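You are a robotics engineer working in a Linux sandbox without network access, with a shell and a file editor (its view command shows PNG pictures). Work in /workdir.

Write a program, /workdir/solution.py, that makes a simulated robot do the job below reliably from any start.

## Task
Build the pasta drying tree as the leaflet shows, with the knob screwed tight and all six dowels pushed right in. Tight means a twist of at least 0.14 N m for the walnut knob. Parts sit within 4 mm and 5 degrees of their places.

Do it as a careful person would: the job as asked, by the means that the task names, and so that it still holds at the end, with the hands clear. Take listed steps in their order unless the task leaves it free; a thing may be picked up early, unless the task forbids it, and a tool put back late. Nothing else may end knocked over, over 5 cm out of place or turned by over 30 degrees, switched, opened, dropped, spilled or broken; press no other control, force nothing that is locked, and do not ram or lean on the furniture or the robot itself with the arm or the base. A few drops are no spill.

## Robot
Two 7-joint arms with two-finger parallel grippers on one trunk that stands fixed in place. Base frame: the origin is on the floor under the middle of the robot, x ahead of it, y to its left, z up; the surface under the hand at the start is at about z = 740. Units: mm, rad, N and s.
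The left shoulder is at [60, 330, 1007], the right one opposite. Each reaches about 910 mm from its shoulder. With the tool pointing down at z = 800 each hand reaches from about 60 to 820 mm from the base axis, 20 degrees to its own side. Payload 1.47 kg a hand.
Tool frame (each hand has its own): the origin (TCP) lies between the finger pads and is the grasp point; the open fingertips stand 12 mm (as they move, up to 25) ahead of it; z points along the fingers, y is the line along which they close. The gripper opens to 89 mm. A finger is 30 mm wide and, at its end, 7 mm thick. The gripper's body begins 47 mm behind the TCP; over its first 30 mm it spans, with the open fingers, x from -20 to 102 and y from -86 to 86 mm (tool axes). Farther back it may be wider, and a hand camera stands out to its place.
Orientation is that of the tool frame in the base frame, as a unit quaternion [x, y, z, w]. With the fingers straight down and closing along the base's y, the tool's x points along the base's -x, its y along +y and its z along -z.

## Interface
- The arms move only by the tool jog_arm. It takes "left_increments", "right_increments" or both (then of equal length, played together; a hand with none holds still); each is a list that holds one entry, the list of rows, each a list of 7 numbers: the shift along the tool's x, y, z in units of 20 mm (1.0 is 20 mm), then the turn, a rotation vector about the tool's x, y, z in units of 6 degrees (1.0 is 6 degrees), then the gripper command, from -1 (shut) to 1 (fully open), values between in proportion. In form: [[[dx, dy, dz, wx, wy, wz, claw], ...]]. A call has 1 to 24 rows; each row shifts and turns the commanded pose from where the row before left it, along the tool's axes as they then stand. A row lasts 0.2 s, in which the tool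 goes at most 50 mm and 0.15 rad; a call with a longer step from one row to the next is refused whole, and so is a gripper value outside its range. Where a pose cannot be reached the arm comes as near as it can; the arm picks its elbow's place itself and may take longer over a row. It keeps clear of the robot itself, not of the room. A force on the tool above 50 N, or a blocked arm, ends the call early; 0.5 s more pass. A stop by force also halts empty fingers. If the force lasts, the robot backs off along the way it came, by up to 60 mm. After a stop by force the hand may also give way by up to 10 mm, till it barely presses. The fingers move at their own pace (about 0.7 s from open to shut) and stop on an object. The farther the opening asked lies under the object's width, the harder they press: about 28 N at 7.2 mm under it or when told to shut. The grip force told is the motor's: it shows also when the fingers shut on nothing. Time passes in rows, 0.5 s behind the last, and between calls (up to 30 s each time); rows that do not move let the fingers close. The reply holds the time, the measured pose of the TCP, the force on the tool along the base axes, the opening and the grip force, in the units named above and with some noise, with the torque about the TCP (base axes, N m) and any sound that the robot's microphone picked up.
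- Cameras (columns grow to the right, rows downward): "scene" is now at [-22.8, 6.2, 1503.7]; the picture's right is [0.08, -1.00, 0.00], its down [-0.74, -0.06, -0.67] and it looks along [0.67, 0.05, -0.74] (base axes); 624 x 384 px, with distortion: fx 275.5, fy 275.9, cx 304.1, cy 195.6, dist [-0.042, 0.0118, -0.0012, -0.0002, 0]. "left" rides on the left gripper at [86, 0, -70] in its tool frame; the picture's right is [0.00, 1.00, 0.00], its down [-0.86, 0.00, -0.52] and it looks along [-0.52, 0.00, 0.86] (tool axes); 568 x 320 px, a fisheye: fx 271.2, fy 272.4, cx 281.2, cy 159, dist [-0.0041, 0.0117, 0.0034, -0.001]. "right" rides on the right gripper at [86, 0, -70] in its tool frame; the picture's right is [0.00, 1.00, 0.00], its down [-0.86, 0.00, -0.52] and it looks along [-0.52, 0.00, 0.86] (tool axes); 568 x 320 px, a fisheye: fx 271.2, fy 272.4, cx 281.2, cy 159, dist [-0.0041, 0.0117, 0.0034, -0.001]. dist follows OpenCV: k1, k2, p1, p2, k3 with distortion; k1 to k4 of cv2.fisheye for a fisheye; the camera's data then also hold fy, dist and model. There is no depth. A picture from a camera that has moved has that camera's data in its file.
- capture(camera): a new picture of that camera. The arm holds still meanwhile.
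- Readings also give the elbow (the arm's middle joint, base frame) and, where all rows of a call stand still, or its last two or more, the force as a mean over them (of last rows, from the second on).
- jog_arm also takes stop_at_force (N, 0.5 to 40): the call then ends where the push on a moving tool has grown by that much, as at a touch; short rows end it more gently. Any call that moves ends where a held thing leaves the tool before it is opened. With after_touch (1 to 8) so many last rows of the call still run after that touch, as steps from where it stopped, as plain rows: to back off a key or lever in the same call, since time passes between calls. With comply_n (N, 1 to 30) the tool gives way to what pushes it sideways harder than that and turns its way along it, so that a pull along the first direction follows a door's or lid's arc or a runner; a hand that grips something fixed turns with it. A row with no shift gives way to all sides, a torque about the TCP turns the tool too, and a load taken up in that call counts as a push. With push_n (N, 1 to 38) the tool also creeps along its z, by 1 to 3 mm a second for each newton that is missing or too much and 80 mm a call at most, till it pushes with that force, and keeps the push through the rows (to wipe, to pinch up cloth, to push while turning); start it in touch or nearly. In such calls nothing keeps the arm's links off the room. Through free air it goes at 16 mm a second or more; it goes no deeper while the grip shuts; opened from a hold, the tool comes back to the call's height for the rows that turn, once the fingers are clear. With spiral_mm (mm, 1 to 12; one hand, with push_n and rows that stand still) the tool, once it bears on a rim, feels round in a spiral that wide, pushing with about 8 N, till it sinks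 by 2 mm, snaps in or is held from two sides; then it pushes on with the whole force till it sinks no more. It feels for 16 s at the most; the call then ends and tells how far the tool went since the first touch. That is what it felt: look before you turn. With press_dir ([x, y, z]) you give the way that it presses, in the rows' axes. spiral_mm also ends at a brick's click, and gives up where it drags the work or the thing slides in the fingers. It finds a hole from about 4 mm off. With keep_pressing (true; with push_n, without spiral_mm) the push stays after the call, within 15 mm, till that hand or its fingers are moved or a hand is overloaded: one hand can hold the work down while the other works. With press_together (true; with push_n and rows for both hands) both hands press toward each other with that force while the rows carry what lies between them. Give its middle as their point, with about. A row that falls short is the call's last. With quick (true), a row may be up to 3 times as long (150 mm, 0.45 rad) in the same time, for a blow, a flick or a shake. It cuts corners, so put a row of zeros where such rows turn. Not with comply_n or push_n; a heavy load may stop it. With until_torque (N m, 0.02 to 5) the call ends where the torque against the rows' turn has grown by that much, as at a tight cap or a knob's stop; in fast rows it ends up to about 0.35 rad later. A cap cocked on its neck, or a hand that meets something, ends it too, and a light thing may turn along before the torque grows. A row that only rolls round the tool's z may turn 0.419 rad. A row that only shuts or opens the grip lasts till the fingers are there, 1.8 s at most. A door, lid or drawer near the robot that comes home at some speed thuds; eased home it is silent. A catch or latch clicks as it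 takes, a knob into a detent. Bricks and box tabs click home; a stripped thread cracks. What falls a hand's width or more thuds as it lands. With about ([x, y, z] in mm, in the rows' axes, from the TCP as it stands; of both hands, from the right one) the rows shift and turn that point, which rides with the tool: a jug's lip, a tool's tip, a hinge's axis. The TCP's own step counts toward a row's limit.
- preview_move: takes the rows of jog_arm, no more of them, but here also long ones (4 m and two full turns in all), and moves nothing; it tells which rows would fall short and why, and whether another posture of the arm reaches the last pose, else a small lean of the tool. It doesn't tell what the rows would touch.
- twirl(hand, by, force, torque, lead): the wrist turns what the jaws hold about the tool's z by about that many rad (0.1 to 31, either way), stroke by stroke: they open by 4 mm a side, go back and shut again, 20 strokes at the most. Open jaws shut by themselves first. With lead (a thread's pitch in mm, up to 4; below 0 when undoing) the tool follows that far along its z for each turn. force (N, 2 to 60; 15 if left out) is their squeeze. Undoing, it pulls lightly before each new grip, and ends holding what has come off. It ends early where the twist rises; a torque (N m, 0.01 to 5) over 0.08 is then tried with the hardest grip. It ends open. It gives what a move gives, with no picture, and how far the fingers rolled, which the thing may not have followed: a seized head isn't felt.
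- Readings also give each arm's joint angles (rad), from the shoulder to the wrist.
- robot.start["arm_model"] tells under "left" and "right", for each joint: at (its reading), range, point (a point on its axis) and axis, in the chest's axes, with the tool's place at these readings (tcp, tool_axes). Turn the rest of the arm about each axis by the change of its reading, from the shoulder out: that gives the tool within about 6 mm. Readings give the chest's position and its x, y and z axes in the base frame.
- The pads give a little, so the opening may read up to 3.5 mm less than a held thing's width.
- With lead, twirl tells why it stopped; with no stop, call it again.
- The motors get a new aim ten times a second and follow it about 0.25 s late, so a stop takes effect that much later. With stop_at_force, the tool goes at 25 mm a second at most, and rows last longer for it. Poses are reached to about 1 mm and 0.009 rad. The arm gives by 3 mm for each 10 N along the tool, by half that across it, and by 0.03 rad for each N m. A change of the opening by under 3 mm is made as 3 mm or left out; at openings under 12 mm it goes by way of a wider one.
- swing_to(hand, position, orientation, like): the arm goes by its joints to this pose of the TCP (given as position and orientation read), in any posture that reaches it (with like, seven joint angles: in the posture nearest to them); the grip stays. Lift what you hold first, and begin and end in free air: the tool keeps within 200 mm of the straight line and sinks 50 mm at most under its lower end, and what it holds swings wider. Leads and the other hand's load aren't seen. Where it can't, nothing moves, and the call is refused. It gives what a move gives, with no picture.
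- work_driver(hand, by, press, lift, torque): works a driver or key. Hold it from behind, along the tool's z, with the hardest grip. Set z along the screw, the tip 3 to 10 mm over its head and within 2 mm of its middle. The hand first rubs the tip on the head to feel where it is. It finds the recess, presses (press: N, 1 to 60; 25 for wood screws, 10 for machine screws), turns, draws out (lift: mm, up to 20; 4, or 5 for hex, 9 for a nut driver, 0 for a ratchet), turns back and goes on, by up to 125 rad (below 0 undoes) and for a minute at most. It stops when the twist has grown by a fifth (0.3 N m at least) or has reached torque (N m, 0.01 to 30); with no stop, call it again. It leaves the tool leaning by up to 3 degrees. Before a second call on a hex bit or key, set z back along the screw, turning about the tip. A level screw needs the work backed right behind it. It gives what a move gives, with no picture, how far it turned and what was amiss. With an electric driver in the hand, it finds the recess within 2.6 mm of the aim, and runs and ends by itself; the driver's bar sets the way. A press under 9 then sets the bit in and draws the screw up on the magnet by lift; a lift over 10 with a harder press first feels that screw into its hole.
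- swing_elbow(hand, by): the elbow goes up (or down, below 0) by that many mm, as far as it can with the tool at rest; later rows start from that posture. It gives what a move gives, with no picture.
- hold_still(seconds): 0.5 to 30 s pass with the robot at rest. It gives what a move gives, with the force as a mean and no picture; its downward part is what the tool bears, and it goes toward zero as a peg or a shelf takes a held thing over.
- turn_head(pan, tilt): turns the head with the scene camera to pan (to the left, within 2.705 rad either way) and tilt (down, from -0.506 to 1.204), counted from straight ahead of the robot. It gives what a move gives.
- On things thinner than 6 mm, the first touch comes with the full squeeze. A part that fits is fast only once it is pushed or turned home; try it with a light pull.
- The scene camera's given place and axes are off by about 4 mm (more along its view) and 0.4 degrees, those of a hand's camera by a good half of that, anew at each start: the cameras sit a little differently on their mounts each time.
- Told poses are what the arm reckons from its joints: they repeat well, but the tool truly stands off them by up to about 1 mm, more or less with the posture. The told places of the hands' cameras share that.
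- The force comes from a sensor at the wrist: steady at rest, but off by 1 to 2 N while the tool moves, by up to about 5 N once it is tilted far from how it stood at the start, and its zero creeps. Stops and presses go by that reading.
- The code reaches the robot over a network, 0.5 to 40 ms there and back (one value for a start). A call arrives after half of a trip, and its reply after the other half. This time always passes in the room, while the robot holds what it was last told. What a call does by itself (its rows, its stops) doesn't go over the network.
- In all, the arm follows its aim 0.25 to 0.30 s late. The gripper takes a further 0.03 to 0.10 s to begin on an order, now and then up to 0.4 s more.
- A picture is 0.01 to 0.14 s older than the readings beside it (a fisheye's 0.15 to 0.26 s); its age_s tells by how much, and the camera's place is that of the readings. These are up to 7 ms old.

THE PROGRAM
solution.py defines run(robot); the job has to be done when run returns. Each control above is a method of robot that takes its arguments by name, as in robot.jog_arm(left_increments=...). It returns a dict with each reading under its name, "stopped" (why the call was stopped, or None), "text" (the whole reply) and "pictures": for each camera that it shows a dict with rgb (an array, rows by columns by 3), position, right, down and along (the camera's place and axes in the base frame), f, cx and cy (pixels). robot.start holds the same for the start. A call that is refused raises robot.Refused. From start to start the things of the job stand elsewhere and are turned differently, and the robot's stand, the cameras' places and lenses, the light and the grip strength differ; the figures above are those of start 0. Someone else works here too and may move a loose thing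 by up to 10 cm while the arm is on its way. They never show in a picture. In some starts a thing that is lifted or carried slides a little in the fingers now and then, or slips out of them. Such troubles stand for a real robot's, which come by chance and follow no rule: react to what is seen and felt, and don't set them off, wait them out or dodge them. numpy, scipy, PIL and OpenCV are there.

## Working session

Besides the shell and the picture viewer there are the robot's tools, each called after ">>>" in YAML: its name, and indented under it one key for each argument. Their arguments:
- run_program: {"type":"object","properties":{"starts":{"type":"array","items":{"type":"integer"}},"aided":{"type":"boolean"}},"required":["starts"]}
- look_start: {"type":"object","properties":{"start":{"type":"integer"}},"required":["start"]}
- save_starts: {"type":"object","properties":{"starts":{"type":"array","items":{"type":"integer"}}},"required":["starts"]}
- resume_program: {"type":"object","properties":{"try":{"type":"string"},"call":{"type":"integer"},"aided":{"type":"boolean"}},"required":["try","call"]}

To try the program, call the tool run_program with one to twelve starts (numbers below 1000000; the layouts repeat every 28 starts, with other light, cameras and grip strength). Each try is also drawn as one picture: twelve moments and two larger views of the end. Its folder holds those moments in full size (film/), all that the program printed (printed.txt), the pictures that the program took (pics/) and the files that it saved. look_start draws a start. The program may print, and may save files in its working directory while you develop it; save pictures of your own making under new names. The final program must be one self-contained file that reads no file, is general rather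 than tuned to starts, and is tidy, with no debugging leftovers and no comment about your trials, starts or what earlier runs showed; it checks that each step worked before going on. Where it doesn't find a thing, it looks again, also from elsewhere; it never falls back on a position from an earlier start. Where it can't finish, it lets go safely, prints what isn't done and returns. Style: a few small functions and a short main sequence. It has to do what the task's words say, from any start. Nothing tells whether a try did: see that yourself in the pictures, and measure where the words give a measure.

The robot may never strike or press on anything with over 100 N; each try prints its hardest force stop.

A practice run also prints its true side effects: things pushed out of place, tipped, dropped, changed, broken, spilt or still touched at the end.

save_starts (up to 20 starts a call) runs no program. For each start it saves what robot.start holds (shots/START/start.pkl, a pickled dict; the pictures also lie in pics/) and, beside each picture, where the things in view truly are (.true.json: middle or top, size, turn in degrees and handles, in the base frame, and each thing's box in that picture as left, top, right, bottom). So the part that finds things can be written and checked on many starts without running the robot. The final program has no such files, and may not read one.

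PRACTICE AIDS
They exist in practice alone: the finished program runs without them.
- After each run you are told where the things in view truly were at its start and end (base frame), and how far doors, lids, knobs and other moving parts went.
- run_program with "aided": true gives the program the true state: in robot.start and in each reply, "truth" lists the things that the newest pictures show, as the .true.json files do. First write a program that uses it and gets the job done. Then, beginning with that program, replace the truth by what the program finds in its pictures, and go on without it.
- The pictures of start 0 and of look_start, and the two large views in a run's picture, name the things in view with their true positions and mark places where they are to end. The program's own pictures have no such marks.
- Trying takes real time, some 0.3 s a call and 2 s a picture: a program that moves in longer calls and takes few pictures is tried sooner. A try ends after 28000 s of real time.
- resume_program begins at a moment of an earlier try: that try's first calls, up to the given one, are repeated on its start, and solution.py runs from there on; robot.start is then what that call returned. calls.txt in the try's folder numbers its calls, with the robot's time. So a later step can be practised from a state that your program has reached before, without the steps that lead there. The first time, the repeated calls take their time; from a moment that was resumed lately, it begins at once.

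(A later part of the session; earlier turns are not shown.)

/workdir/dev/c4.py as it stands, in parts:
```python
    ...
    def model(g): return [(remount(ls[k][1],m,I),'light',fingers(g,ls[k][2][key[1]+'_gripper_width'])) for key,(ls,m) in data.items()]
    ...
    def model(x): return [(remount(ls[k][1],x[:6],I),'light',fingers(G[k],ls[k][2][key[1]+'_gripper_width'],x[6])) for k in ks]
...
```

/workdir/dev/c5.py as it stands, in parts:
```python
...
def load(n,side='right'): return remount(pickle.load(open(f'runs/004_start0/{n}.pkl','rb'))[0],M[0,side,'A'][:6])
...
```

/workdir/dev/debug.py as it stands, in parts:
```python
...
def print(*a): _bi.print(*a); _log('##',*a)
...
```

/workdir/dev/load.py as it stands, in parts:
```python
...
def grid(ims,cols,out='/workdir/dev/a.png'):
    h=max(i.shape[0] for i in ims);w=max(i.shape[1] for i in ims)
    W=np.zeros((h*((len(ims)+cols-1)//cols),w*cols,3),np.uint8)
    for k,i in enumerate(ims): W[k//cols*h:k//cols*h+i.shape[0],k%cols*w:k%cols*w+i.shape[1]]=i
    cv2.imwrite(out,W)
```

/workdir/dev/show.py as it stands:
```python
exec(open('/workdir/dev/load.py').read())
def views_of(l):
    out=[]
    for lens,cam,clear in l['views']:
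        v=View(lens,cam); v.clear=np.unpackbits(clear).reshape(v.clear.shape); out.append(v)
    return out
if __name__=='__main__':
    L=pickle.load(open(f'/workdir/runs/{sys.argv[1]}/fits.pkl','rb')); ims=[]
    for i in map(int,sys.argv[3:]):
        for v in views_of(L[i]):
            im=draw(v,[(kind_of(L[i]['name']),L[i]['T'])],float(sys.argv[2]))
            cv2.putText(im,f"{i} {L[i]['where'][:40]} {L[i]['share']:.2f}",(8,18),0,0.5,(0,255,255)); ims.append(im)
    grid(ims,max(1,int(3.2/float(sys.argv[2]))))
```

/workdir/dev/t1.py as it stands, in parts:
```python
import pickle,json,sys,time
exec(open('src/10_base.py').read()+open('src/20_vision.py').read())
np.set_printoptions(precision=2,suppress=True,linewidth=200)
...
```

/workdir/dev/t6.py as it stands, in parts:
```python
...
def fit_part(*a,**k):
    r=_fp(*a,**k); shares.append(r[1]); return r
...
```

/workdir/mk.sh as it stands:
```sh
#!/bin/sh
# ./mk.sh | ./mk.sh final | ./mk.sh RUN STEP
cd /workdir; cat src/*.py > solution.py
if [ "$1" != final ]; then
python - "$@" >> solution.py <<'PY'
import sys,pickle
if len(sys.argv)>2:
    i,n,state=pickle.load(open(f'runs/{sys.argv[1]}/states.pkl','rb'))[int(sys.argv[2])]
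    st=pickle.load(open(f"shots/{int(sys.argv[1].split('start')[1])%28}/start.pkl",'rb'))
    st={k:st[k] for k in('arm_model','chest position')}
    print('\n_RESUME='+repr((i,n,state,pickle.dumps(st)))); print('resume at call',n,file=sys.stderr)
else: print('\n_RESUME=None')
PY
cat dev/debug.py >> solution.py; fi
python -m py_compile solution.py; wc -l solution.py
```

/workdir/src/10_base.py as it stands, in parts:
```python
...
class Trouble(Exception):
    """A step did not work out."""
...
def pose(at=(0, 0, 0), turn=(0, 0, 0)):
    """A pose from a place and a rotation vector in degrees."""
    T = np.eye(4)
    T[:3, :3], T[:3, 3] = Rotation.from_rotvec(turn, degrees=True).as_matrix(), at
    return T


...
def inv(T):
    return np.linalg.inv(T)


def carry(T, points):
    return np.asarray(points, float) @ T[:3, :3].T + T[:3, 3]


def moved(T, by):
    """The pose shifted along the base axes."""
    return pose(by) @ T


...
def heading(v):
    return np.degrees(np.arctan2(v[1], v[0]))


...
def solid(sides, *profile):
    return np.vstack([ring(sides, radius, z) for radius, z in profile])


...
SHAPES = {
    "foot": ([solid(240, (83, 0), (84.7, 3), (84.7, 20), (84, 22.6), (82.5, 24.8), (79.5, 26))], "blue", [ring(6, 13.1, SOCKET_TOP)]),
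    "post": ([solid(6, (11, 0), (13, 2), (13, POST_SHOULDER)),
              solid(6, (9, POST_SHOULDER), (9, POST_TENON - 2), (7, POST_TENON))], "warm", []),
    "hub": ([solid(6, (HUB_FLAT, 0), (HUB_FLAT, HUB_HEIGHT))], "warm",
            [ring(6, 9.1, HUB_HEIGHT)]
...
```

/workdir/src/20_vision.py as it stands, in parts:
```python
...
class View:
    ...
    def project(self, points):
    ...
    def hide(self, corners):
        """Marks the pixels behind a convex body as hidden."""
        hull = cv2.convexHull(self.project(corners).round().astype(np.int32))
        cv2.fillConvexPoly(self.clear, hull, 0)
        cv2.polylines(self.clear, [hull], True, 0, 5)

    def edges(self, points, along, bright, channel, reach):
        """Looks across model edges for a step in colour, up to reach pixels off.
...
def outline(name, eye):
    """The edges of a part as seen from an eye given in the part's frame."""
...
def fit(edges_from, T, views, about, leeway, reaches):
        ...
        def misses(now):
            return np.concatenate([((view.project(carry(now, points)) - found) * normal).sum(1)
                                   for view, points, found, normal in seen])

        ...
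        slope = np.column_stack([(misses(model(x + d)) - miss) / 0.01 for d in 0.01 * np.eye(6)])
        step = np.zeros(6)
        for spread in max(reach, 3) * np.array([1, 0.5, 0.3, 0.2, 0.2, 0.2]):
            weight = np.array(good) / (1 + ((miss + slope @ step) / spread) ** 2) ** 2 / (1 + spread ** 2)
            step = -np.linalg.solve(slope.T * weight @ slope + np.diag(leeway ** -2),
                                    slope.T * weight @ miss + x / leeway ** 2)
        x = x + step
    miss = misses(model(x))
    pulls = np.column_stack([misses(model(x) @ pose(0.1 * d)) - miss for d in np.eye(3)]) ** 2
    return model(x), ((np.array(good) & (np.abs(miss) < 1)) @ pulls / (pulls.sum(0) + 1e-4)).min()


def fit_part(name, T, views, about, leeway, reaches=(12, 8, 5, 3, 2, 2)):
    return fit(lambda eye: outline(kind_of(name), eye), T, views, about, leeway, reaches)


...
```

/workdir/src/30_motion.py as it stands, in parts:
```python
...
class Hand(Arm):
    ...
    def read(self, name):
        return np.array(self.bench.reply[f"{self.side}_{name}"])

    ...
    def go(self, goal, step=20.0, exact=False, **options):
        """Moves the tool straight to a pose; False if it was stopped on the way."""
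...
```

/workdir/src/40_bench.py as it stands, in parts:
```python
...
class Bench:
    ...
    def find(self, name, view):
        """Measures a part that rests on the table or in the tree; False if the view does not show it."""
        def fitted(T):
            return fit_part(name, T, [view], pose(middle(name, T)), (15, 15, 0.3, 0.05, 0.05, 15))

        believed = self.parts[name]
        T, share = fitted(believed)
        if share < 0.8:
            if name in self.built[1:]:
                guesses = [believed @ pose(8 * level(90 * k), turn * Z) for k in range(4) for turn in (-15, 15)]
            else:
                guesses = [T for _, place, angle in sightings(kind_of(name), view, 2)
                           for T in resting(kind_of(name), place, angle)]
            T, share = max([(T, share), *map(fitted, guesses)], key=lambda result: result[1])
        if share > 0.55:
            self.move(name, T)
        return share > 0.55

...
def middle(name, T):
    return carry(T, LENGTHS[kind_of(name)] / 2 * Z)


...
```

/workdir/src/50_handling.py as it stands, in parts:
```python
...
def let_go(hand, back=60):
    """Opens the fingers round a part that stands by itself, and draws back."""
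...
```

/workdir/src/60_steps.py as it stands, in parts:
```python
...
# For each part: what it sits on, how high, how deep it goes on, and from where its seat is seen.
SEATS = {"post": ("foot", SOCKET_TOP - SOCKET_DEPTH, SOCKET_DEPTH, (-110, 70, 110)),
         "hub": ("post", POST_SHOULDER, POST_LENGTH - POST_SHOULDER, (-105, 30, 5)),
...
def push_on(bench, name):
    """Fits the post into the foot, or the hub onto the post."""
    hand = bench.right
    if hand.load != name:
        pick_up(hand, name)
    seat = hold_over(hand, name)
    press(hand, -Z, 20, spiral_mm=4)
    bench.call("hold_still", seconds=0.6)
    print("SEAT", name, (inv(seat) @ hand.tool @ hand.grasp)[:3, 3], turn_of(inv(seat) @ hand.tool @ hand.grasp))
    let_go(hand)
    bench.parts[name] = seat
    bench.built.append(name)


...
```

View /workdir/dev/a.png

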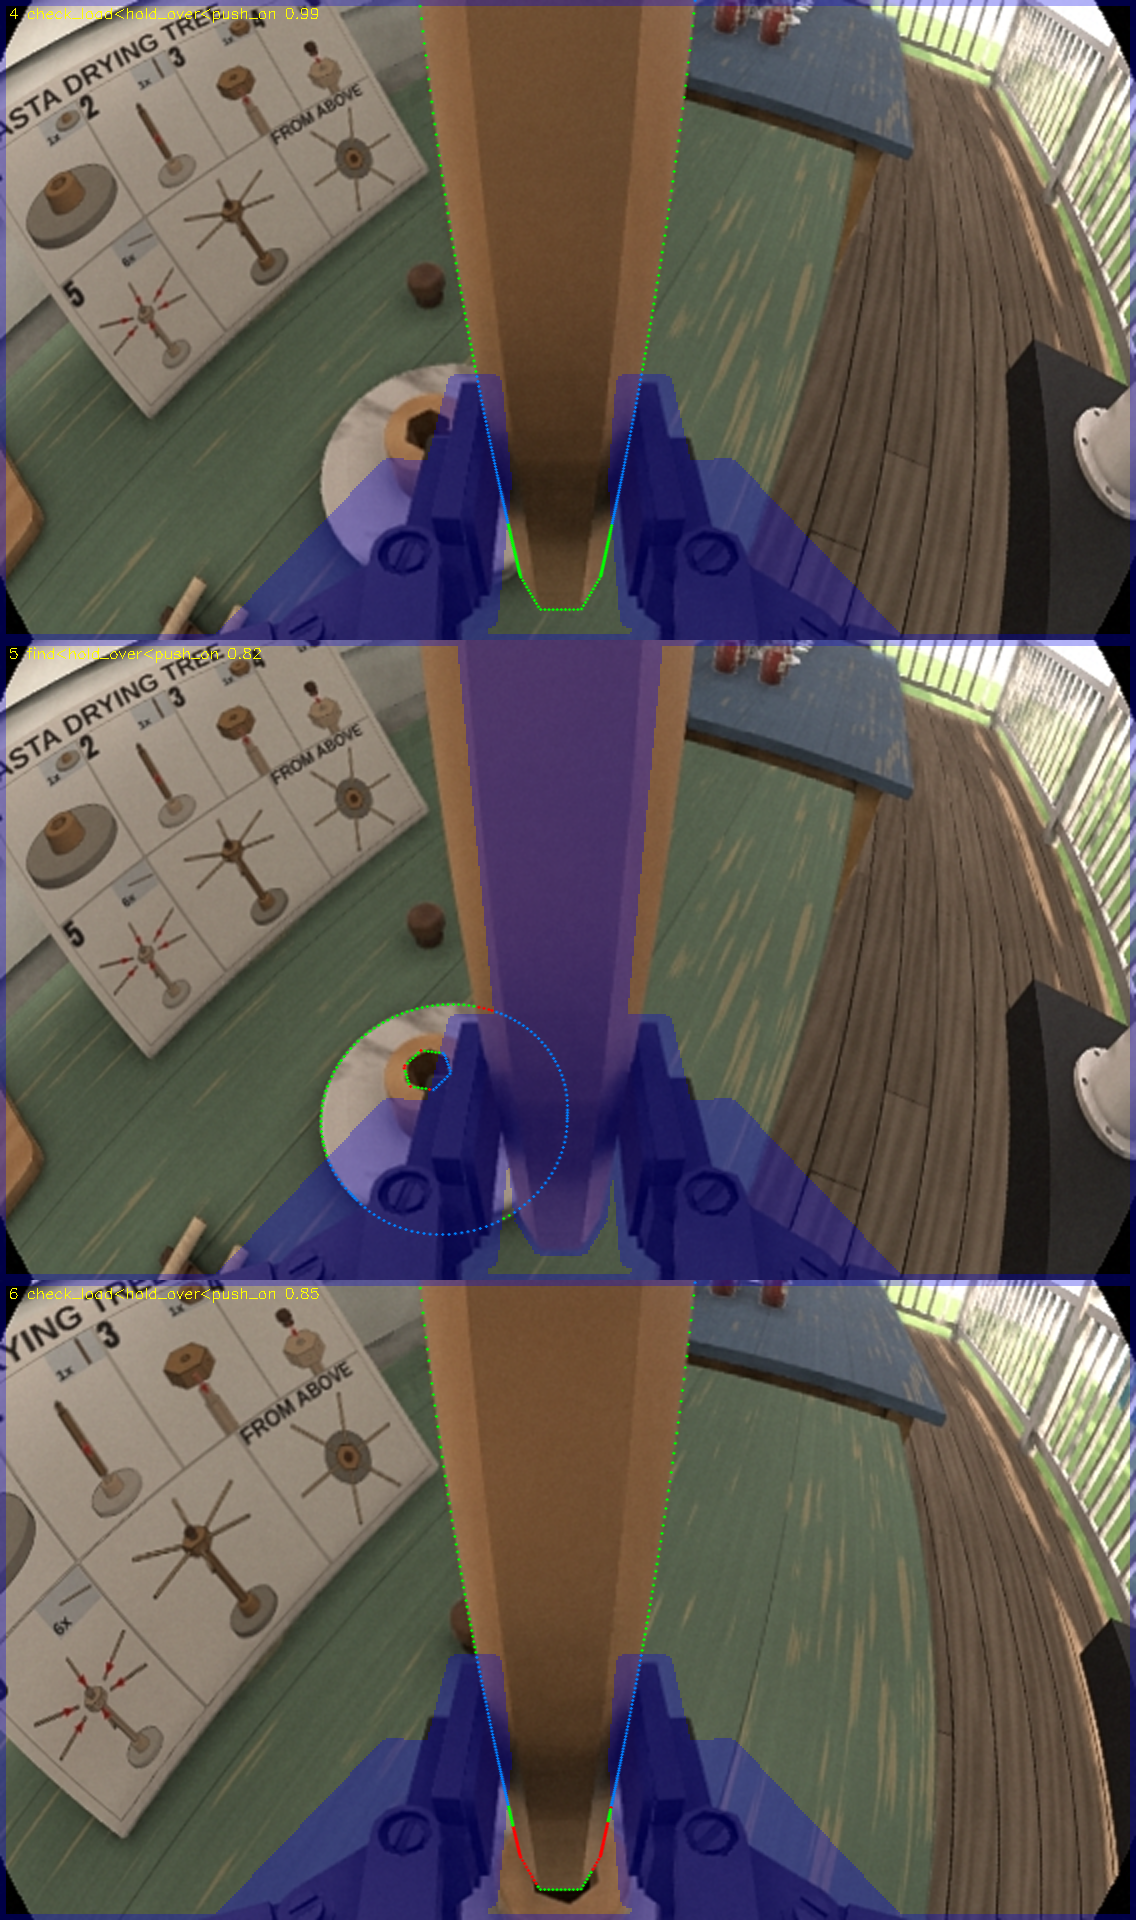

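```bash
cd /workdir && python - <<'EOF'
def sub(f,a,b):
    s=open(f).read(); assert a in s,(f,a); open(f,'w').write(s.replace(a,b))
sub('src/20_vision.py','''    pulls = np.column_stack([misses(model(x) @ pose(0.1 * d)) - miss for d in np.eye(3)]) ** 2
    return model(x), ((np.array(good) & (np.abs(miss) < 1)) @ pulls / (pulls.sum(0) + 1e-4)).min()''',
'''    nudges = [pose(0.1 * X), pose(0.1 * Y), pose(0.1 * Z), pose(turn=0.2 * Z)]
    pulls = np.column_stack([misses(model(x) @ nudge) - miss for nudge in nudges]) ** 2 + 1e-7
    return model(x), (np.array(good) / (1 + miss ** 4) @ pulls / pulls.sum(0)).min()''')
sub('src/20_vision.py','''        hull = cv2.convexHull(self.project(corners).round().astype(np.int32))''',
'''        halfway = (corners[:, None] + corners).reshape(-1, 3) / 2
        hull = cv2.convexHull(self.project(halfway).round().astype(np.int32))''')
sub('src/60_steps.py','(-110, 70, 110)','(-70, 125, 40)')
EOF
cat > dev/t8.py <<'EOF'
exec(open('/workdir/dev/show.py').read().split("if __name__")[0])
for run,i in (('010_start2',5),):
    l=pickle.load(open(f'runs/{run}/fits.pkl','rb'))[i]; v=views_of(l)
    for a in range(0,60,10):
        T=pose(l['T0'][:3,3],a*Z)
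        R,s=fit_part('foot',T,v,pose(middle('foot',T)),(15,15,.3,.05,.05,15)); print(a,round(s,3),R[:2,3],round(heading(R[:3,0])%60,1), (-87)%60)
EOF
python dev/t8.py; cat dev/t6.py
```

```text
0 0.504 [628.35 -57.12] 53.6 33
10 0.793 [628.4 -57.1] 16.1 33
20 0.853 [628.25 -57.13] 31.1 33
30 0.835 [628.22 -57.14] 33.3 33
40 0.883 [628.21 -57.16] 35.5 33
50 0.859 [628.27 -57.17] 38.0 33
exec(open('/workdir/dev/load.py').read())
import time
KEY={'foot':'marble foot','hub':'six-sided hub','knob':'walnut knob','post':'beech post'}
ims=[];data=[]
_fp=fit_part
def fit_part(*a,**k):
    r=_fp(*a,**k); shares.append(r[1]); return r
for f in sorted(glob.glob('runs/00[78]_start*/log.pkl'),key=lambda f:int(f.split('start')[1].split('/')[0])):
    log,truth=pickle.load(open(f,'rb')); s=int(f.split('start')[1].split('/')[0])
    class R: start=pickle.load(open(f'shots/{s}/start.pkl','rb'))
    b=Bench(R); sv=View(log[0]['pic']); out=f'{s:2d} '
    for l in log[1:]:
        name=l['tag']; v=View(l['pic'],l['camera']); v.clear=l['clear']
        if name=='dowels': continue
        _,pl,an=sightings(name,sv)[0]; b.parts[name]=resting(name,pl,an)[0]
        shares=[]; ok=b.find(name,v); T=b.parts[name]; t=[t for t in truth if t['name']==KEY[name]][0]
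        e=middle(name,T)-t['centre']
        ya=wrap(heading(T[:3,2])-t['yaw'],180) if name=='post' else wrap(heading(T[:3,0])-t['yaw'],60)
        out+=f'| {name} {shares[0]:.2f} {max(shares):.2f} {e[0]:4.1f} {e[1]:4.1f} {ya if name!="knob" else 0:4.1f} '
        data.append((s,name,v,T,t))
        if s in (2,17): ims.append(draw(v,[(name,T)],1.5))
    print(out)
grid(ims,2); pickle.dump([(s,n,v.lens,v.camera,v.clear,T,t) for s,n,v,T,t in data],open('dev/fits.pkl','wb'))
```

```bash
cd /workdir && time python dev/t6.py
```

```text
 0 | knob 0.98 0.98  1.1  1.0  0.0 | hub 0.97 0.97  0.1  0.2  0.4 | post 0.98 0.98  0.9 -0.8  0.2 | foot 1.00 1.00  0.3  0.3 -0.1 
 1 | knob 0.99 0.99  0.3  1.2  0.0 | hub 0.94 0.94  0.0  0.4  0.7 | post 0.96 0.96 -0.1 -0.4 -0.2 | foot 0.99 0.99  0.1  0.1 -0.8 
 2 | knob 0.96 0.96  2.0  0.3  0.0 | hub 0.15 0.91  1.4  0.5 -0.1 | post 1.00 1.00  0.4 -0.4  0.1 | foot 1.00 1.00  0.3 -0.2  0.7 
 3 | knob 0.99 0.99  0.2  0.0  0.0 | hub 0.15 0.87  1.1  0.6 -0.3 | post 0.98 0.98  0.1  0.0  0.0 | foot 0.99 0.99  0.1  0.2  0.2 
 4 | knob 0.98 0.98  0.4 -0.4  0.0 | hub 0.95 0.95  0.5 -0.4 -0.4 | foot 1.00 1.00  0.1  0.3  0.3 
 5 | knob 0.98 0.98  1.6  0.4  0.0 | hub 0.95 0.95  0.9 -0.2  0.1 | post 0.99 0.99  0.7 -1.1  0.2 | foot 0.98 0.98  0.4 -0.2 -0.2 
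 6 | knob 0.00 0.99  1.1  0.8  0.0 | hub 0.06 0.88  0.5  0.2  0.5 | foot 0.99 0.99  0.9  1.3  0.0 
 7 | knob 1.00 1.00 -0.1  0.7  0.0 | hub 0.88 0.88 -1.4  0.4  0.9 | foot 0.97 0.97 -0.8  0.5  1.1 
 8 | knob 0.99 0.99 -0.2 -0.6  0.0 | hub 0.71 0.72 -0.2  0.5 -0.1 | post 0.65 0.66 -1.2 -1.9  0.3 | foot 0.98 0.98 -0.4 -0.0 -0.8 
 9 | knob 0.97 0.97  1.1 -1.2  0.0 | hub 0.88 0.88  1.8 -0.5  1.1 | post 0.96 0.96  0.7 -2.1  0.3 | foot 0.97 0.97  1.3 -0.6  0.9 
10 | knob 0.99 0.99  0.7  1.4  0.0 | hub 0.92 0.92  0.7  0.7  0.1 | foot 0.99 0.99  0.2  0.6 -0.1 
11 | knob 0.99 0.99  1.0 -0.4  0.0 | hub 0.88 0.88  0.6 -0.4  0.2 | post 0.96 0.96  0.1 -0.7 -0.4 | foot 1.00 1.00  0.5 -0.1 -0.2 
13 | knob 0.99 0.99 -0.0 -0.3  0.0 | hub 0.94 0.94  0.2  0.2  0.5 | post 0.92 0.92 -0.0 -0.8  0.2 | foot 0.92 0.92 -0.1  0.0  0.1 
14 | knob 1.00 1.00 -0.1  0.6  0.0 | hub 0.87 0.87 -0.3 -0.1  0.1 | post 0.91 0.91 -0.1 -1.3  0.3 | foot 0.95 0.95  0.4 -0.4 -0.1 
17 | knob 0.98 0.98  0.0  0.0  0.0 | hub 0.82 0.82  0.1  0.0 -0.1 | post 0.98 0.98 -0.5  0.2  0.2 | foot 1.00 1.00 -0.5  0.1  0.2 
19 | knob 1.00 1.00  0.6 -0.4  0.0 | hub 0.25 0.95  0.4  0.3 -0.1 | post 0.99 0.99  0.4 -0.6  0.1 | foot 0.53 0.99  0.7 -0.2 -0.1 
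20 | knob 0.99 0.99  0.4 -0.4  0.0 | hub 0.92 0.92  0.0  0.0  0.1 | post 0.97 0.97  0.6 -0.6  0.2 | foot 0.33 1.00  0.0 -0.0 -0.2 
21 | knob 1.00 1.00 -0.2  1.0  0.0 | hub 0.93 0.93 -0.1  1.2  0.4 | post 0.99 0.99  0.2 -0.6 -0.3 | foot 0.94 0.94  0.7  0.8  1.8 
22 | knob 0.98 0.98 -0.5  0.4  0.0 | hub 0.95 0.95 -0.1  0.7  0.1 | post 0.90 0.90  0.1  0.2 -0.1 | foot 0.98 0.98 -0.5  0.9 -0.4 
23 | knob 0.91 0.91  0.9  0.7  0.0 | hub 0.96 0.96  0.3 -0.1  0.2 | post 0.74 0.87  0.1 -0.2 -0.1 | foot 0.98 0.98 -0.2 -0.1  0.0 
25 | knob 0.99 0.99  1.2  0.4  0.0 | hub 0.99 0.99  0.4  0.1  0.3 | post 0.98 0.98  0.2 -0.2  0.1 | foot 0.82 0.82 -0.2  0.5 -14.9 
real	0m25.698s
user	0m24.491s
sys	0m1.189s
```

```bash
cd /workdir && python - <<'EOF'
def sub(f,a,b):
    s=open(f).read(); assert a in s,(f,a); open(f,'w').write(s.replace(a,b))
sub('src/20_vision.py','reaches=(12, 8, 5, 3, 2, 2))','reaches=(12, 8, 5, 3, 3, 2, 2, 2))')
sub('src/40_bench.py','if share < 0.8:','if share < 0.9:')
sub('src/60_steps.py','''    let_go(hand)
    bench.parts[name] = seat
''','''    if (inv(seat) @ hand.tool @ hand.grasp)[2, 3] > 2.5:
        hand.go(moved(hand.tool, 60 * Z), step=8)
        raise Trouble(f"the {name} does not go home")
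    let_go(hand)
    bench.parts[name] = seat
''')
EOF
./mk.sh
```

```text
992 solution.py
```

>>> run_program:
  starts: [2]
  aided: true

```text
start 2: the program ran to its end; ended at 182 s after 129 calls; force stops 0; side effects: tree knob is still touched; picture: runs/011_start2/film.png
truly, at the start (base frame, mm): marble foot middle [627.0, -56.0, 772.0], turned -87.0 degrees; beech post middle [610.0, -445.0, 753.0], turned 108.0 degrees; six-sided hub middle [760.0, -340.0, 758.0], turned 20.0 degrees; birch dowel middle [499.0, 172.0, 757.0], turned 11.0 degrees; birch dowel middle [538.0, 180.0, 757.0], turned 11.0 degrees; birch dowel middle [577.0, 187.0, 757.0], turned 11.0 degrees; birch dowel middle [618.0, 195.0, 757.0], turned -169.0 degrees; birch dowel middle [656.0, 202.0, 757.0], turned 11.0 degrees; birch dowel middle [695.0, 209.0, 757.0], turned 11.0 degrees; walnut knob middle [748.0, -191.0, 758.0], turned 55.0 degrees; dowel rest middle [598.0, 191.0, 748.0], turned -79.0 degrees
truly, at the end (base frame, mm): marble foot middle [553.0, -162.0, 772.0], turned -89.0 degrees; beech post middle [553.0, -162.0, 922.0], turned -29.0 degrees; six-sided hub middle [553.0, -162.0, 1052.0], turned 91.0 degrees; birch dowel middle [499.0, 172.0, 757.0], turned 11.0 degrees; birch dowel middle [538.0, 180.0, 757.0], turned 11.0 degrees; birch dowel middle [577.0, 187.0, 757.0], turned 11.0 degrees; birch dowel middle [618.0, 195.0, 757.0], turned -169.0 degrees; birch dowel middle [656.0, 202.0, 757.0], turned 11.0 degrees; birch dowel middle [695.0, 209.0, 757.0], turned 11.0 degrees; walnut knob middle [483.0, -191.0, 1113.0], turned 37.0 degrees; dowel rest middle [598.0, 191.0, 748.0], turned -79.0 degrees
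SEAT post [-0.9 -0.8  0.6] [-0.3  1.5 -0.6]
SEAT hub [-1.  -0.2  0.1] [0.4 1.1 1.1]
Traceback (most recent call last):
  File "solution.py", line 990, in run
    try: _run(_Robot(robot))
         ~~~~^^^^^^^^^^^^^^^
  File "solution.py", line 920, in run
    insist(bench, step, *arguments)
    ~~~~~~^^^^^^^^^^^^^^^^^^^^^^^^^
  File "solution.py", line 985, in insist
    return _insist(bench,step,*a,**k)
  File "solution.py", line 924, in insist
    step(bench, *arguments)
    ~~~~^^^^^^^^^^^^^^^^^^^
  File "solution.py", line 894, in screw_knob
    seat = hold_over(hand, "knob")
  File "solution.py", line 839, in hold_over
    check_load(hand, [view])
    ~~~~~~~~~~^^^^^^^^^^^^^^
  File "solution.py", line 800, in check_load
    raise Trouble(f"the {name} has shifted in the fingers")
<run_path>.Trouble: the knob has shifted in the fingers
```

```bash
cd /workdir && W=210 dev/lg 011_start2 29 | grep -v "^  \|^    "
```

```text
29 t40 jog_arm r go<pick_up<push_on  [ 591.6 -390.8  837.7] F [-0.2  0.5 -0.9] M [-0.02, -0.01, 0.0] w 30.0  
30    FIT 3 post check_load<pick_up<push_on share 0.99 mid [ 609.4 -445.9  822.2] moved [-1.6 -0.1  0.7] [0.1 0.2 0. ]
36    FIT 4 post check_load<hold_over<push_on share 0.95 mid [476.6 -65.  961.7] moved [-0.4 -0.   0.2] [-0.  -0.  -0.1]
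36    FIT 5 foot find<hold_over<push_on share 0.99 mid [627.4 -57.1 772. ] moved [7.4 5.4 0. ] [ -0.    0.  -24.7]
39    FIT 6 post check_load<hold_over<push_on share 0.98 mid [615.6  85.9 962.3] moved [-0.1  0.   0.1] [-0. -0. -0.]
39    FIT 7 foot find<hold_over<push_on share 0.98 mid [628.1 -57.  772.1] moved [0.7 0.1 0.1] [ 0.  -0.  -1.7]
40 t50 jog_arm r go<hold_over<push_on  [601.6  92.  924.4] F [-0.6  0.5 -2.7] M [-0.1, -0.2, -0.04] w 30.0  
41 t53 jog_arm r go<hold_over<push_on  [615.  -49.8 924. ] F [-0.2  0.6 -2.8] M [-0.1, -0.18, -0.07] w 30.0  
42    FIT 8 post check_load<hold_over<push_on share 0.89 mid [629.  -56.6 981.2] moved [-0.3 -0.   0.1] [-0.  0. -0.]
43 t55 jog_arm r go<hold_over<push_on  [613.9 -49.9 909.8] F [-0.1  0.8 -2.6] M [-0.11, -0.17, -0.1] w 30.0  
44 t64 jog_arm r press<push_on {'push_n': 20, 'press_dir': [-0.97, -0.0, 0.26], 'spiral_mm': 4} [612.8 -48.9 865.2] F [-0.2  0.7 -1.6] M [-0.14, -0.21, -0.09] w 30.0 STOP stopped in row 10 (right hand): it sank
45 t65 hold_still r push_on  [612.7 -49.  865.2] F [-0.1  0.5 -1.4] M [-0.14, -0.17, -0.08] w 30.0  
45 ## SEAT post [-0.9 -0.8  0.6] [-0.3  1.5 -0.6]
46 t66 jog_arm r grip<let_go<push_on  [612.7 -49.  865.2] F [ 0.1  0.6 -1.7] M [-0.13, -0.21, -0.09] w 51.7  
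48 t69 jog_arm r go<let_go<push_on  [560.6 -22.6 921.3] F [ 0.   0.7 -1.5] M [-0.12, -0.19, -0.1] w 51.7  
48 == STEP 2 push_on hub
49 t70 jog_arm r grip<pick_up<push_on  [560.6 -22.6 921.3] F [ 0.   0.7 -1.4] M [-0.11, -0.19, -0.09] w 88.7  
56    FIT 9 hub find<pick_up<push_on share 0.89 mid [ 761.  -340.2  757.7] moved [13.5  2.3 -0.3] [-0.  -0.  19.4]
56    FIT 10 hub find<pick_up<push_on share 0.90 mid [ 761.  -340.2  757.7] moved [-4.  -2.7 -0.3] [-0.  -0.  19.4]
56    FIT 11 hub find<pick_up<push_on share 0.90 mid [ 761.  -340.2  757.7] moved [-4.  -2.7 -0.3] [-0.  -0.  -0.6]
56    FIT 12 hub find<pick_up<push_on share 0.90 mid [ 761.  -340.2  757.7] moved [-4.  -2.7 -0.3] [ -0.   -0.  -20.6]
56    FIT 13 hub find<pick_up<push_on share 0.00 mid [ 737.5 -215.   758. ] moved [0. 0. 0.] [0. 0. 0.]
56    FIT 14 hub find<pick_up<push_on share 0.00 mid [ 737.5 -215.   758. ] moved [ 0. -0.  0.] [ 0.  0. -0.]
56    FIT 15 hub find<pick_up<push_on share 0.00 mid [ 737.5 -215.   758. ] moved [0. 0. 0.] [0. 0. 0.]
62    FIT 16 hub find<pick_up<push_on share 0.99 mid [ 761.4 -339.9  757.7] moved [ 0.4  0.3 -0. ] [0.  0.  0.3]
63 t87 jog_arm r grip<pick_up<push_on  [ 715.8 -331.4  848.5] F [-0.7  0.5 -0.5] M [-0.06, -0.13, -0.05] w 88.7  
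65 t90 jog_arm r go<pick_up<push_on  [ 741.9 -336.6  801.1] F [-0.7  0.3 -0.8] M [-0.03, -0.16, -0.03] w 88.7  
66 t94 jog_arm r go<pick_up<push_on {'stop_at_force': 7} [ 762.3 -340.   767.9] F [-0.8  0.4 -0.7] M [-0.06, -0.15, -0.02] w 88.7  
67    FIT 17 hub find<pick_up<push_on share 0.94 mid [ 761.  -339.9  757.6] moved [-0.4  0.  -0.1] [ 0.   0.  -0.1]
68 t95 jog_arm r grip<pick_up<push_on  [ 762.  -340.7  768.9] F [-1.6  0.6  1.5] M [-0.07, -0.23, -0.05] w 80.0  
70 t98 jog_arm r go<pick_up<push_on  [ 761.8 -340.3  838.1] F [-0.7  0.4 -1.8] M [-0.04, -0.14, -0.03] w 80.0  
71    FIT 18 hub check_load<pick_up<push_on share 0.98 mid [ 759.4 -339.8  827.8] moved [ 0.2  0.4 -1.2] [-0.  -2.3 -0. ]
76    FIT 19 hub check_load<hold_over<push_on share 0.95 mid [ 608.4 -164.7 1057.2] moved [ 0.1  0.  -0.1] [-0.2 -0.3 -0. ]
76    FIT 20 post find<hold_over<push_on share 0.76 mid [626.4 -55.7 922.2] moved [-1.7  1.3  0. ] [-0.  -0.  -3.8]
76    FIT 21 post find<hold_over<push_on share 0.76 mid [626.3 -55.7 922.1] moved [ 5.4 -2.2  0. ] [-0.  -0.  10.8]
76    FIT 22 post find<hold_over<push_on share 0.51 mid [625.7 -55.9 922.2] moved [ 4.8 -2.4  0. ] [ 0.   0.  22.6]
76    FIT 23 post find<hold_over<push_on share 0.76 mid [626.4 -55.6 922.1] moved [ 1.8  8.6 -0. ] [-0.  -0.  10.6]
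76    FIT 24 post find<hold_over<push_on share 0.15 mid [624.4 -62.7 922.1] moved [-0.2  1.5 -0. ] [-0.  -0.   8.3]
76    FIT 25 post find<hold_over<push_on share 0.76 mid [626.3 -55.7 922.1] moved [-9.   4.9  0. ] [-0.  -0.  10.8]
76    FIT 26 post find<hold_over<push_on share 0.10 mid [632.5 -63.7 922.1] moved [-2.8 -3.1 -0. ] [ 0.   0.  -3.6]
76    FIT 27 post find<hold_over<push_on share 0.76 mid [626.3 -55.7 922.1] moved [-5.3 -5.8  0. ] [-0.  -0.  10.7]
76    FIT 28 post find<hold_over<push_on share 0.73 mid [626.4 -55.8 922.2] moved [-5.3 -5.9  0. ] [ -0.   -0.  -18.1]
77 t106 jog_arm r go<hold_over<push_on  [ 610.1 -162.8 1128.6] F [-0.6  1.1 -0.8] M [-0.14, -0.04, -0.13] w 80.0  
78 t108 jog_arm r go<hold_over<push_on  [ 626.7  -53.2 1128.7] F [-0.8  1.  -0.6] M [-0.15, -0.05, -0.15] w 80.0  
79    FIT 29 hub check_load<hold_over<push_on share 0.97 mid [ 625.7  -54.9 1118.4] moved [-0.  0.  0.] [-0.1  0.2 -0. ]
80 t110 jog_arm r go<hold_over<push_on  [ 627.6  -54.4 1111.7] F [-0.4  1.1 -0.4] M [-0.19, 0.01, -0.11] w 80.0  
81 t112 jog_arm r go<hold_over<push_on  [ 627.9  -54.2 1112.4] F [-0.8  1.3 -0.6] M [-0.18, -0.04, -0.16] w 80.0  
82 t117 jog_arm r press<push_on {'push_n': 20, 'press_dir': [-0.79, 0.01, 0.61], 'spiral_mm': 4} [ 627.5  -54.4 1062.5] F [-0.9  1.1  1.7] M [-0.16, -0.12, -0.18] w 80.0 STOP stopped in row 10 (right hand): it 
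83 t118 hold_still r push_on  [ 627.7  -54.5 1062.5] F [-0.9  1.4  1.1] M [-0.17, -0.09, -0.18] w 80.0  
83 ## SEAT hub [-1.  -0.2  0.1] [0.4 1.1 1.1]
84 t119 jog_arm r grip<let_go<push_on  [ 627.6  -54.5 1062.4] F [-0.9  1.2  0.3] M [-0.15, -0.07, -0.16] w 88.7  
86 t122 jog_arm r go<let_go<push_on  [ 605.4  -95.8 1141.9] F [-1.   1.2  0.4] M [-0.16, -0.06, -0.18] w 88.7  
86 == STEP 3 fetch_knob
91    FIT 30 knob find<pick_up<fetch_knob share 0.87 mid [ 747.8 -191.5  758. ] moved [5.3 6.  0. ] [ 0.  -0.   1.1]
91    FIT 31 knob find<pick_up<fetch_knob share 0.88 mid [ 747.9 -191.5  758. ] moved [5.4 3.5 0. ] [ 0.  -0.   2.1]
91    FIT 32 knob find<pick_up<fetch_knob share 0.92 mid [ 747.9 -191.5  758. ] moved [5.4 3.5 0. ] [ 0.  -0.   2.9]
91    FIT 33 knob find<pick_up<fetch_knob share 0.92 mid [ 747.9 -191.5  758. ] moved [5.4 3.5 0. ] [ 0.  -0.  -4.1]
91    FIT 34 knob find<pick_up<fetch_knob share 0.00 mid [535.  90. 758.] moved [0. 0. 0.] [0. 0. 0.]
91    FIT 35 knob find<pick_up<fetch_knob share 0.00 mid [535.  90. 758.] moved [0. 0. 0.] [ 0.  0. -0.]
91    FIT 36 knob find<pick_up<fetch_knob share 0.00 mid [535.  90. 758.] moved [0. 0. 0.] [0. 0. 0.]
94    FIT 37 knob find<pick_up<fetch_knob share 0.90 mid [ 748.3 -191.4  758.1] moved [0.4 0.1 0. ] [ 0.  -0.  -2.5]
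95 t131 jog_arm r grip<pick_up<fetch_knob  [ 747.7 -191.9  875.3] F [-0.6  0.2 -0.1] M [-0.03, -0.09, 0.0] w 60.0  
97 t134 jog_arm r go<pick_up<fetch_knob  [ 748.5 -191.5  815.4] F [-0.2  0.2  0.1] M [-0.03, -0.03, 0.0] w 60.0  
98 t136 jog_arm r go<pick_up<fetch_knob {'stop_at_force': 7} [ 748.4 -191.   773.4] F [-0.5 -0.4  0.2] M [0.05, -0.09, 0.0] w 60.0  
99 t138 jog_arm r go<pick_up<fetch_knob {'stop_at_force': 7} [ 748.3 -191.7  773.4] F [-0.1 -0.4  0.3] M [0.06, -0.03, 0.0] w 60.0  
100    FIT 38 knob find<pick_up<fetch_knob share 0.54 mid [ 748.1 -191.2  758.1] moved [-0.2  0.2 -0. ] [ 0.   0.  -2.1]
100    FIT 39 knob find<pick_up<fetch_knob share 0.54 mid [ 748.1 -191.3  758. ] moved [ 5.6 -1.3 -0. ] [-0.   0.  -4.2]
100    FIT 40 knob find<pick_up<fetch_knob share 0.57 mid [ 748.1 -191.3  758. ] moved [ 5.6 -1.3 -0. ] [-0.   0.  -1.2]
100    FIT 41 knob find<pick_up<fetch_knob share 0.53 mid [ 748.  -191.3  758. ] moved [ 5.5 -1.3 -0. ] [0.  0.  0.5]
100    FIT 42 knob find<pick_up<fetch_knob share 0.00 mid [ 760.  -247.5  758. ] moved [0. 0. 0.] [0. 0. 0.]
100    FIT 43 knob find<pick_up<fetch_knob share 0.00 mid [ 760.  -247.5  758. ] moved [ 0. -0.  0.] [ 0.  0. -0.]
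100    FIT 44 knob find<pick_up<fetch_knob share 0.00 mid [ 760.  -247.5  758. ] moved [0. 0. 0.] [0. 0. 0.]
101 t140 jog_arm r grip<pick_up<fetch_knob  [ 748.3 -191.8  772.5] F [-0.2  0.   0.2] M [0.01, -0.04, -0.01] w 33.6  
103 t143 jog_arm r go<pick_up<fetch_knob  [ 748.  -191.6  843.3] F [-0.5 -0.2 -0.2] M [0.03, -0.09, -0.01] w 33.6  
104    FIT 45 knob check_load<pick_up<fetch_knob share 0.79 mid [ 747.5 -191.6  828. ] moved [-0.2  0.3  0.7] [-0.1 -1.4  0. ]
108 == STEP 4 slide_tree
113    FIT 46 foot find<slide_tree share 0.43 mid [626.2 -56.  771.7] moved [-0.1 -0.2 -0.5] [-0.   0.  -1.3]
113    FIT 47 foot find<slide_tree share 0.41 mid [626.3 -56.  771.6] moved [ 1.3 -3.5 -0.4] [0.  0.  2.8]
113    FIT 48 foot find<slide_tree share 0.49 mid [626.3 -56.  771.5] moved [ 1.3 -3.5 -0.5] [0.  0.  8.6]
113    FIT 49 foot find<slide_tree share 0.52 mid [626.4 -55.9 771.4] moved [ 1.4 -3.4 -0.6] [-0.   0.  -6.5]
113    FIT 50 foot find<slide_tree share 0.00 mid [ 850.  -372.5  772. ] moved [0. 0. 0.] [0. 0. 0.]
113    FIT 51 foot find<slide_tree share 0.00 mid [ 850.  -372.5  772. ] moved [ 0. -0.  0.] [ 0.  0. -0.]
113    FIT 52 foot find<slide_tree share 0.00 mid [ 850.  -372.5  772. ] moved [0. 0. 0.] [0. 0. 0.]
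114 t158 jog_arm l grip<slide_tree  [579.9  25.1 864.1] F [0.1 0.2 0.4] M [0.05, 0.06, -0.02] w 60.0  
116 t164 jog_arm l go<slide_tree {'stop_at_force': 7} [622.4 -49.4 837.3] F [-0.3  0.2  0.1] M [0.01, 0.02, 0.03] w 60.0  
117 t165 jog_arm l grip<slide_tree  [622.4 -49.4 837.4] F [-0.5  0.   0.1] M [0.02, 0.02, 0.03] w 26.0  
119 t171 jog_arm l go<slide_tree  [ 554.2 -165.6  835.5] F [5.6 7.2 0.3] M [0.16, -0.16, 0.06] w 25.6  
120 t172 jog_arm l grip<slide_tree  [ 554.3 -165.5  835.4] F [-0.1  0.2  0.3] M [0.03, 0.03, 0.01] w 59.7  
122 t176 jog_arm l go<slide_tree  [504.1 -98.8 864.4] F [-0.2  0.   0.4] M [0.05, 0.03, 0.03] w 59.7  
123 t176 jog_arm l grip<slide_tree  [504.1 -98.8 864.4] F [-0.5  0.1  0.2] M [0.03, 0.01, 0.05] w 88.7  
125    FIT 53 foot find<slide_tree share 0.48 mid [ 552.9 -161.8  770.8] moved [-5.9 10.1 -0.3] [-0.   0.   0.7]
125    FIT 54 foot find<slide_tree share 0.52 mid [ 553.2 -161.4  771.5] moved [-1.8  3.6 -0.5] [ 0.   0.  -0.5]
125    FIT 55 foot find<slide_tree share 0.55 mid [ 553.2 -161.3  771.4] moved [-1.8  3.7 -0.6] [0.  0.  9.4]
125    FIT 56 foot find<slide_tree share 0.51 mid [ 553.2 -161.4  771.4] moved [-1.8  3.6 -0.6] [ 0.   0.  -8.3]
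125    FIT 57 foot find<slide_tree share 0.00 mid [ 940.  -607.5  772. ] moved [0. 0. 0.] [0. 0. 0.]
125    FIT 58 foot find<slide_tree share 0.00 mid [ 940.  -607.5  772. ] moved [ 0. -0.  0.] [ 0.  0. -0.]
125    FIT 59 foot find<slide_tree share 0.00 mid [ 940.  -607.5  772. ] moved [0. 0. 0.] [0. 0. 0.]
125 == STEP 5 screw_knob
129    FIT 60 knob check_load<hold_over<screw_knob share 0.32 mid [ 483.1 -191.1 1111.7] moved [ 0.5  0.  -0.3] [-0.1 -0.4 -0. ]
129 ## Traceback (most recent call last):
<run_path>.Trouble: the knob has shifted in the fingers
```

```bash
cd /workdir && python dev/show.py 011_start2 1.6 19 20 37 38 45 60
```

```text
(no output)
```

View /workdir/dev/a.png

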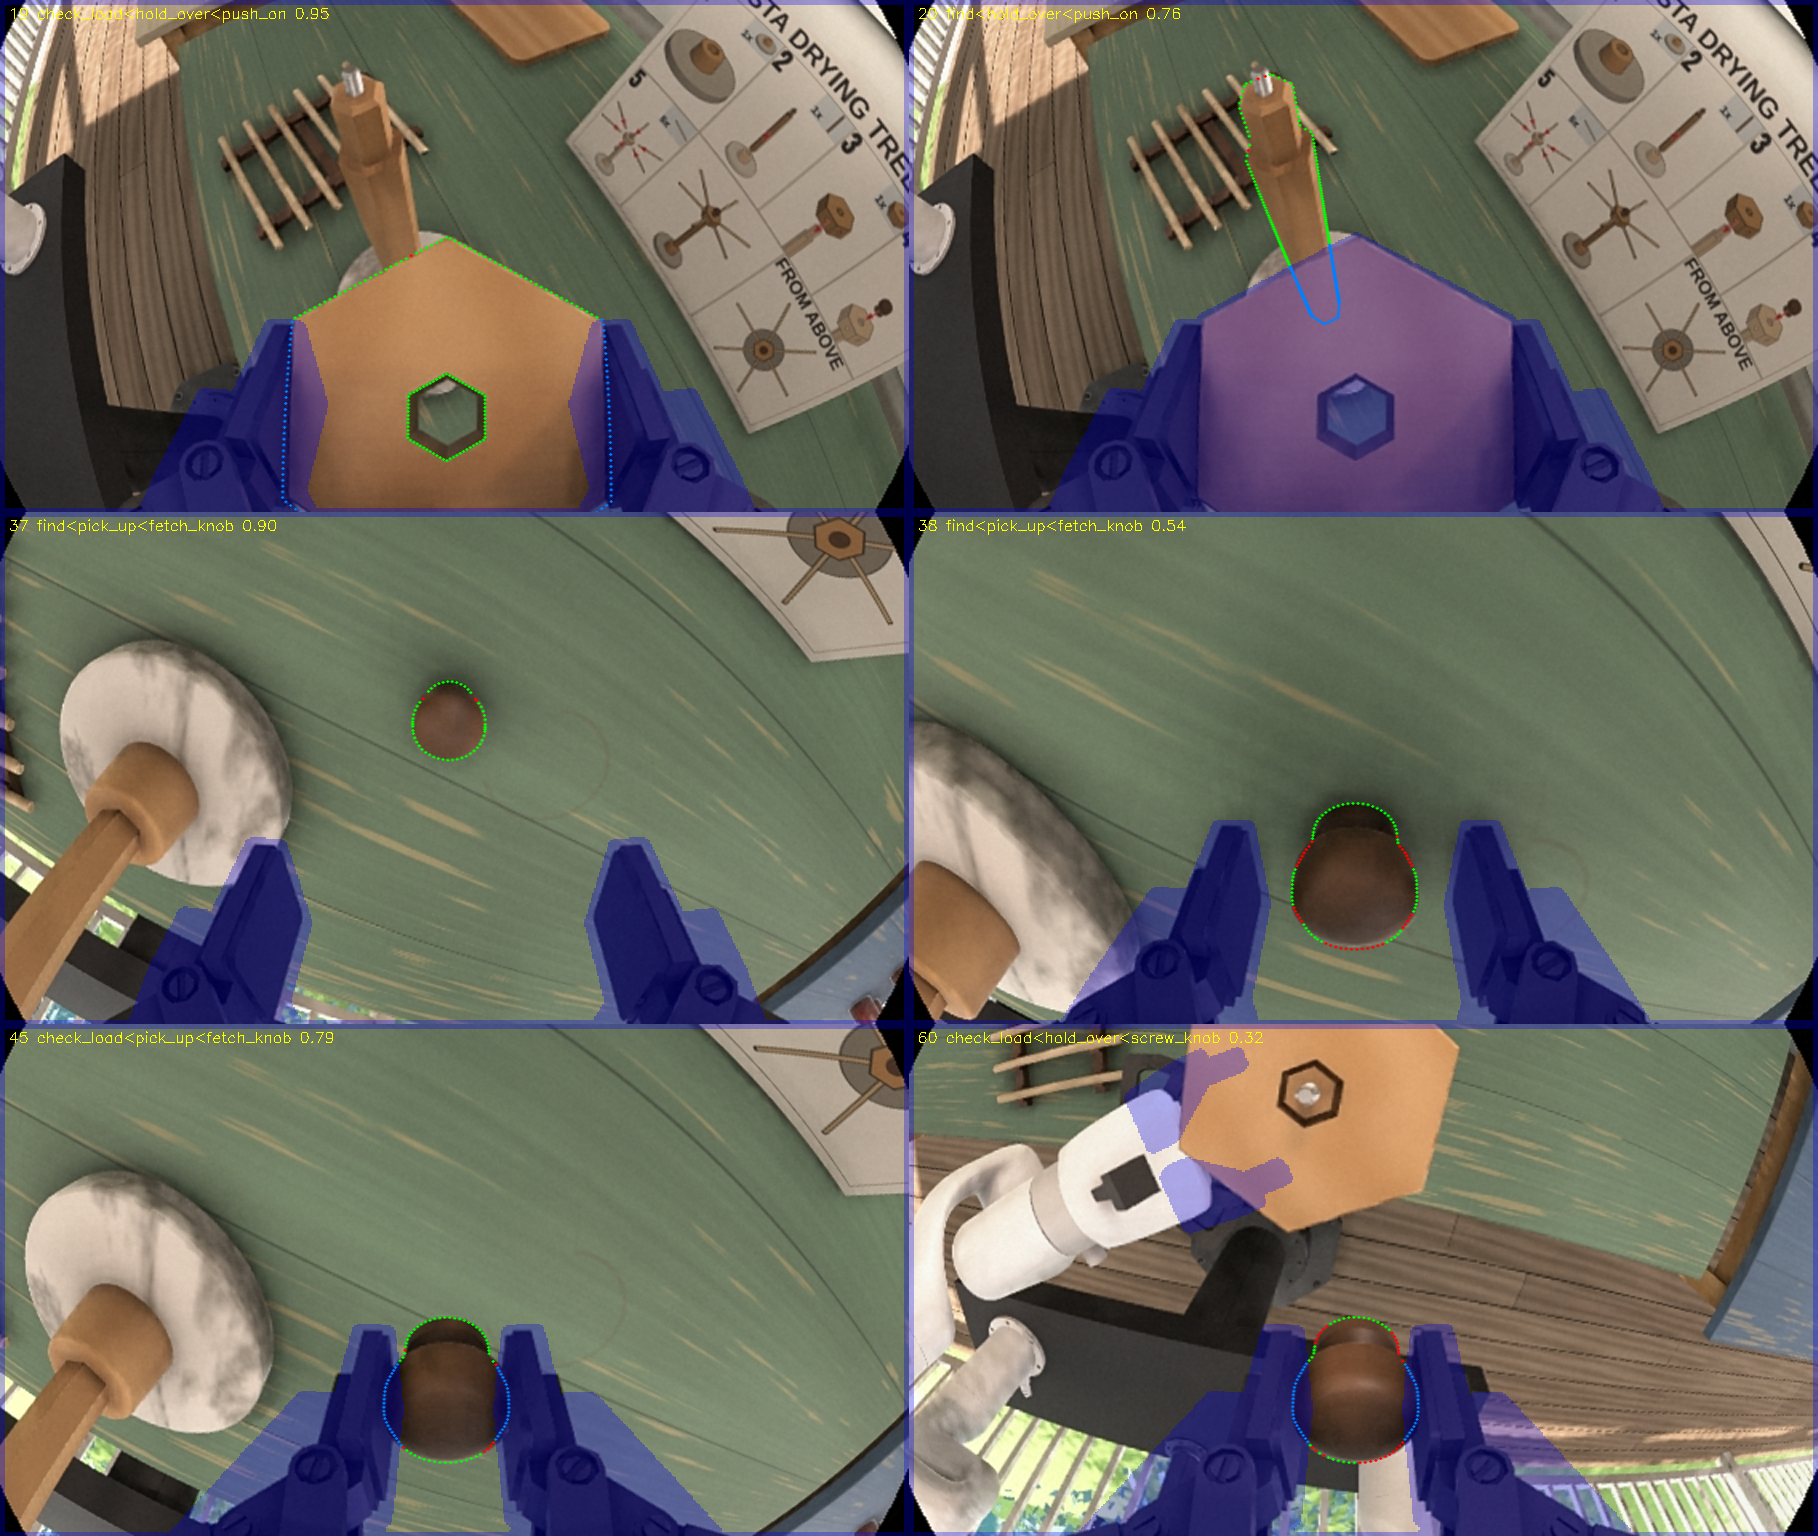

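```bash
cd /workdir && cat > dev/t9.py <<'EOF'
exec(open('/workdir/dev/show.py').read().split("if __name__")[0])
L=pickle.load(open(f'runs/011_start2/fits.pkl','rb')); ims=[]
for i in (38,45,60):
    im=L[i]['views'][0][0]['rgb'][170:290,220:340,::-1].astype(np.float32)
    ims.append(cv2.resize((255*(im/255)**0.6).astype(np.uint8),None,fx=5,fy=5,interpolation=cv2.INTER_CUBIC))
grid(ims,3)
from scipy.optimize import minimize
def shape(p):
    rn,z1,r1,z2,z3,r4,z4,r5,r6=p
    return [solid(48,(rn,0),(rn,3)),solid(48,(r1,z1),(17,z2),(17,z3),(r4,z4),(r5,35),(r6,36))]
l=L[38]; v=views_of(l)[0]
V=[(views_of(L[i])[0],L[i]['T']) for i in (37,38,45)]
import itertools
def cost(p):
    SHAPES['knob']=(shape(p[:9]),'warm',[]); tot=0;n=0
    for k,(v,T) in enumerate(V):
        T=moved(T,(p[9+2*k],p[10+2*k],0))
        for (pt,a,b),ch in outline('knob',carry(inv(T),v.camera[:3,3])):
            f,nn,iv,g=v.edges(carry(T,pt),a@T[:3,:3].T,b@T[:3,:3].T,'any',3)
            m=((v.project(carry(T,pt))-f)*nn).sum(1)[iv]; tot+=np.minimum(m**2,2).sum(); n+=len(m)
    return tot/n
p=np.array([12.5,13,15,18,26,15,32,11,5,0,0,0,0,0,0.]); print(cost(p))
r=minimize(cost,p,method='Powell',options=dict(maxfev=1500,xtol=0.05),bounds=[(a-3,a+3) for a in p]); print(r.fun,r.x)
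EOF
python dev/t9.py
```

```text
1.072943164792448
0.5190920420970392 [12.9  12.26 13.51 17.4  26.2  13.19 32.07  9.42  7.97  0.34  0.39 -0.06  0.01  0.17 -0.  ]
```

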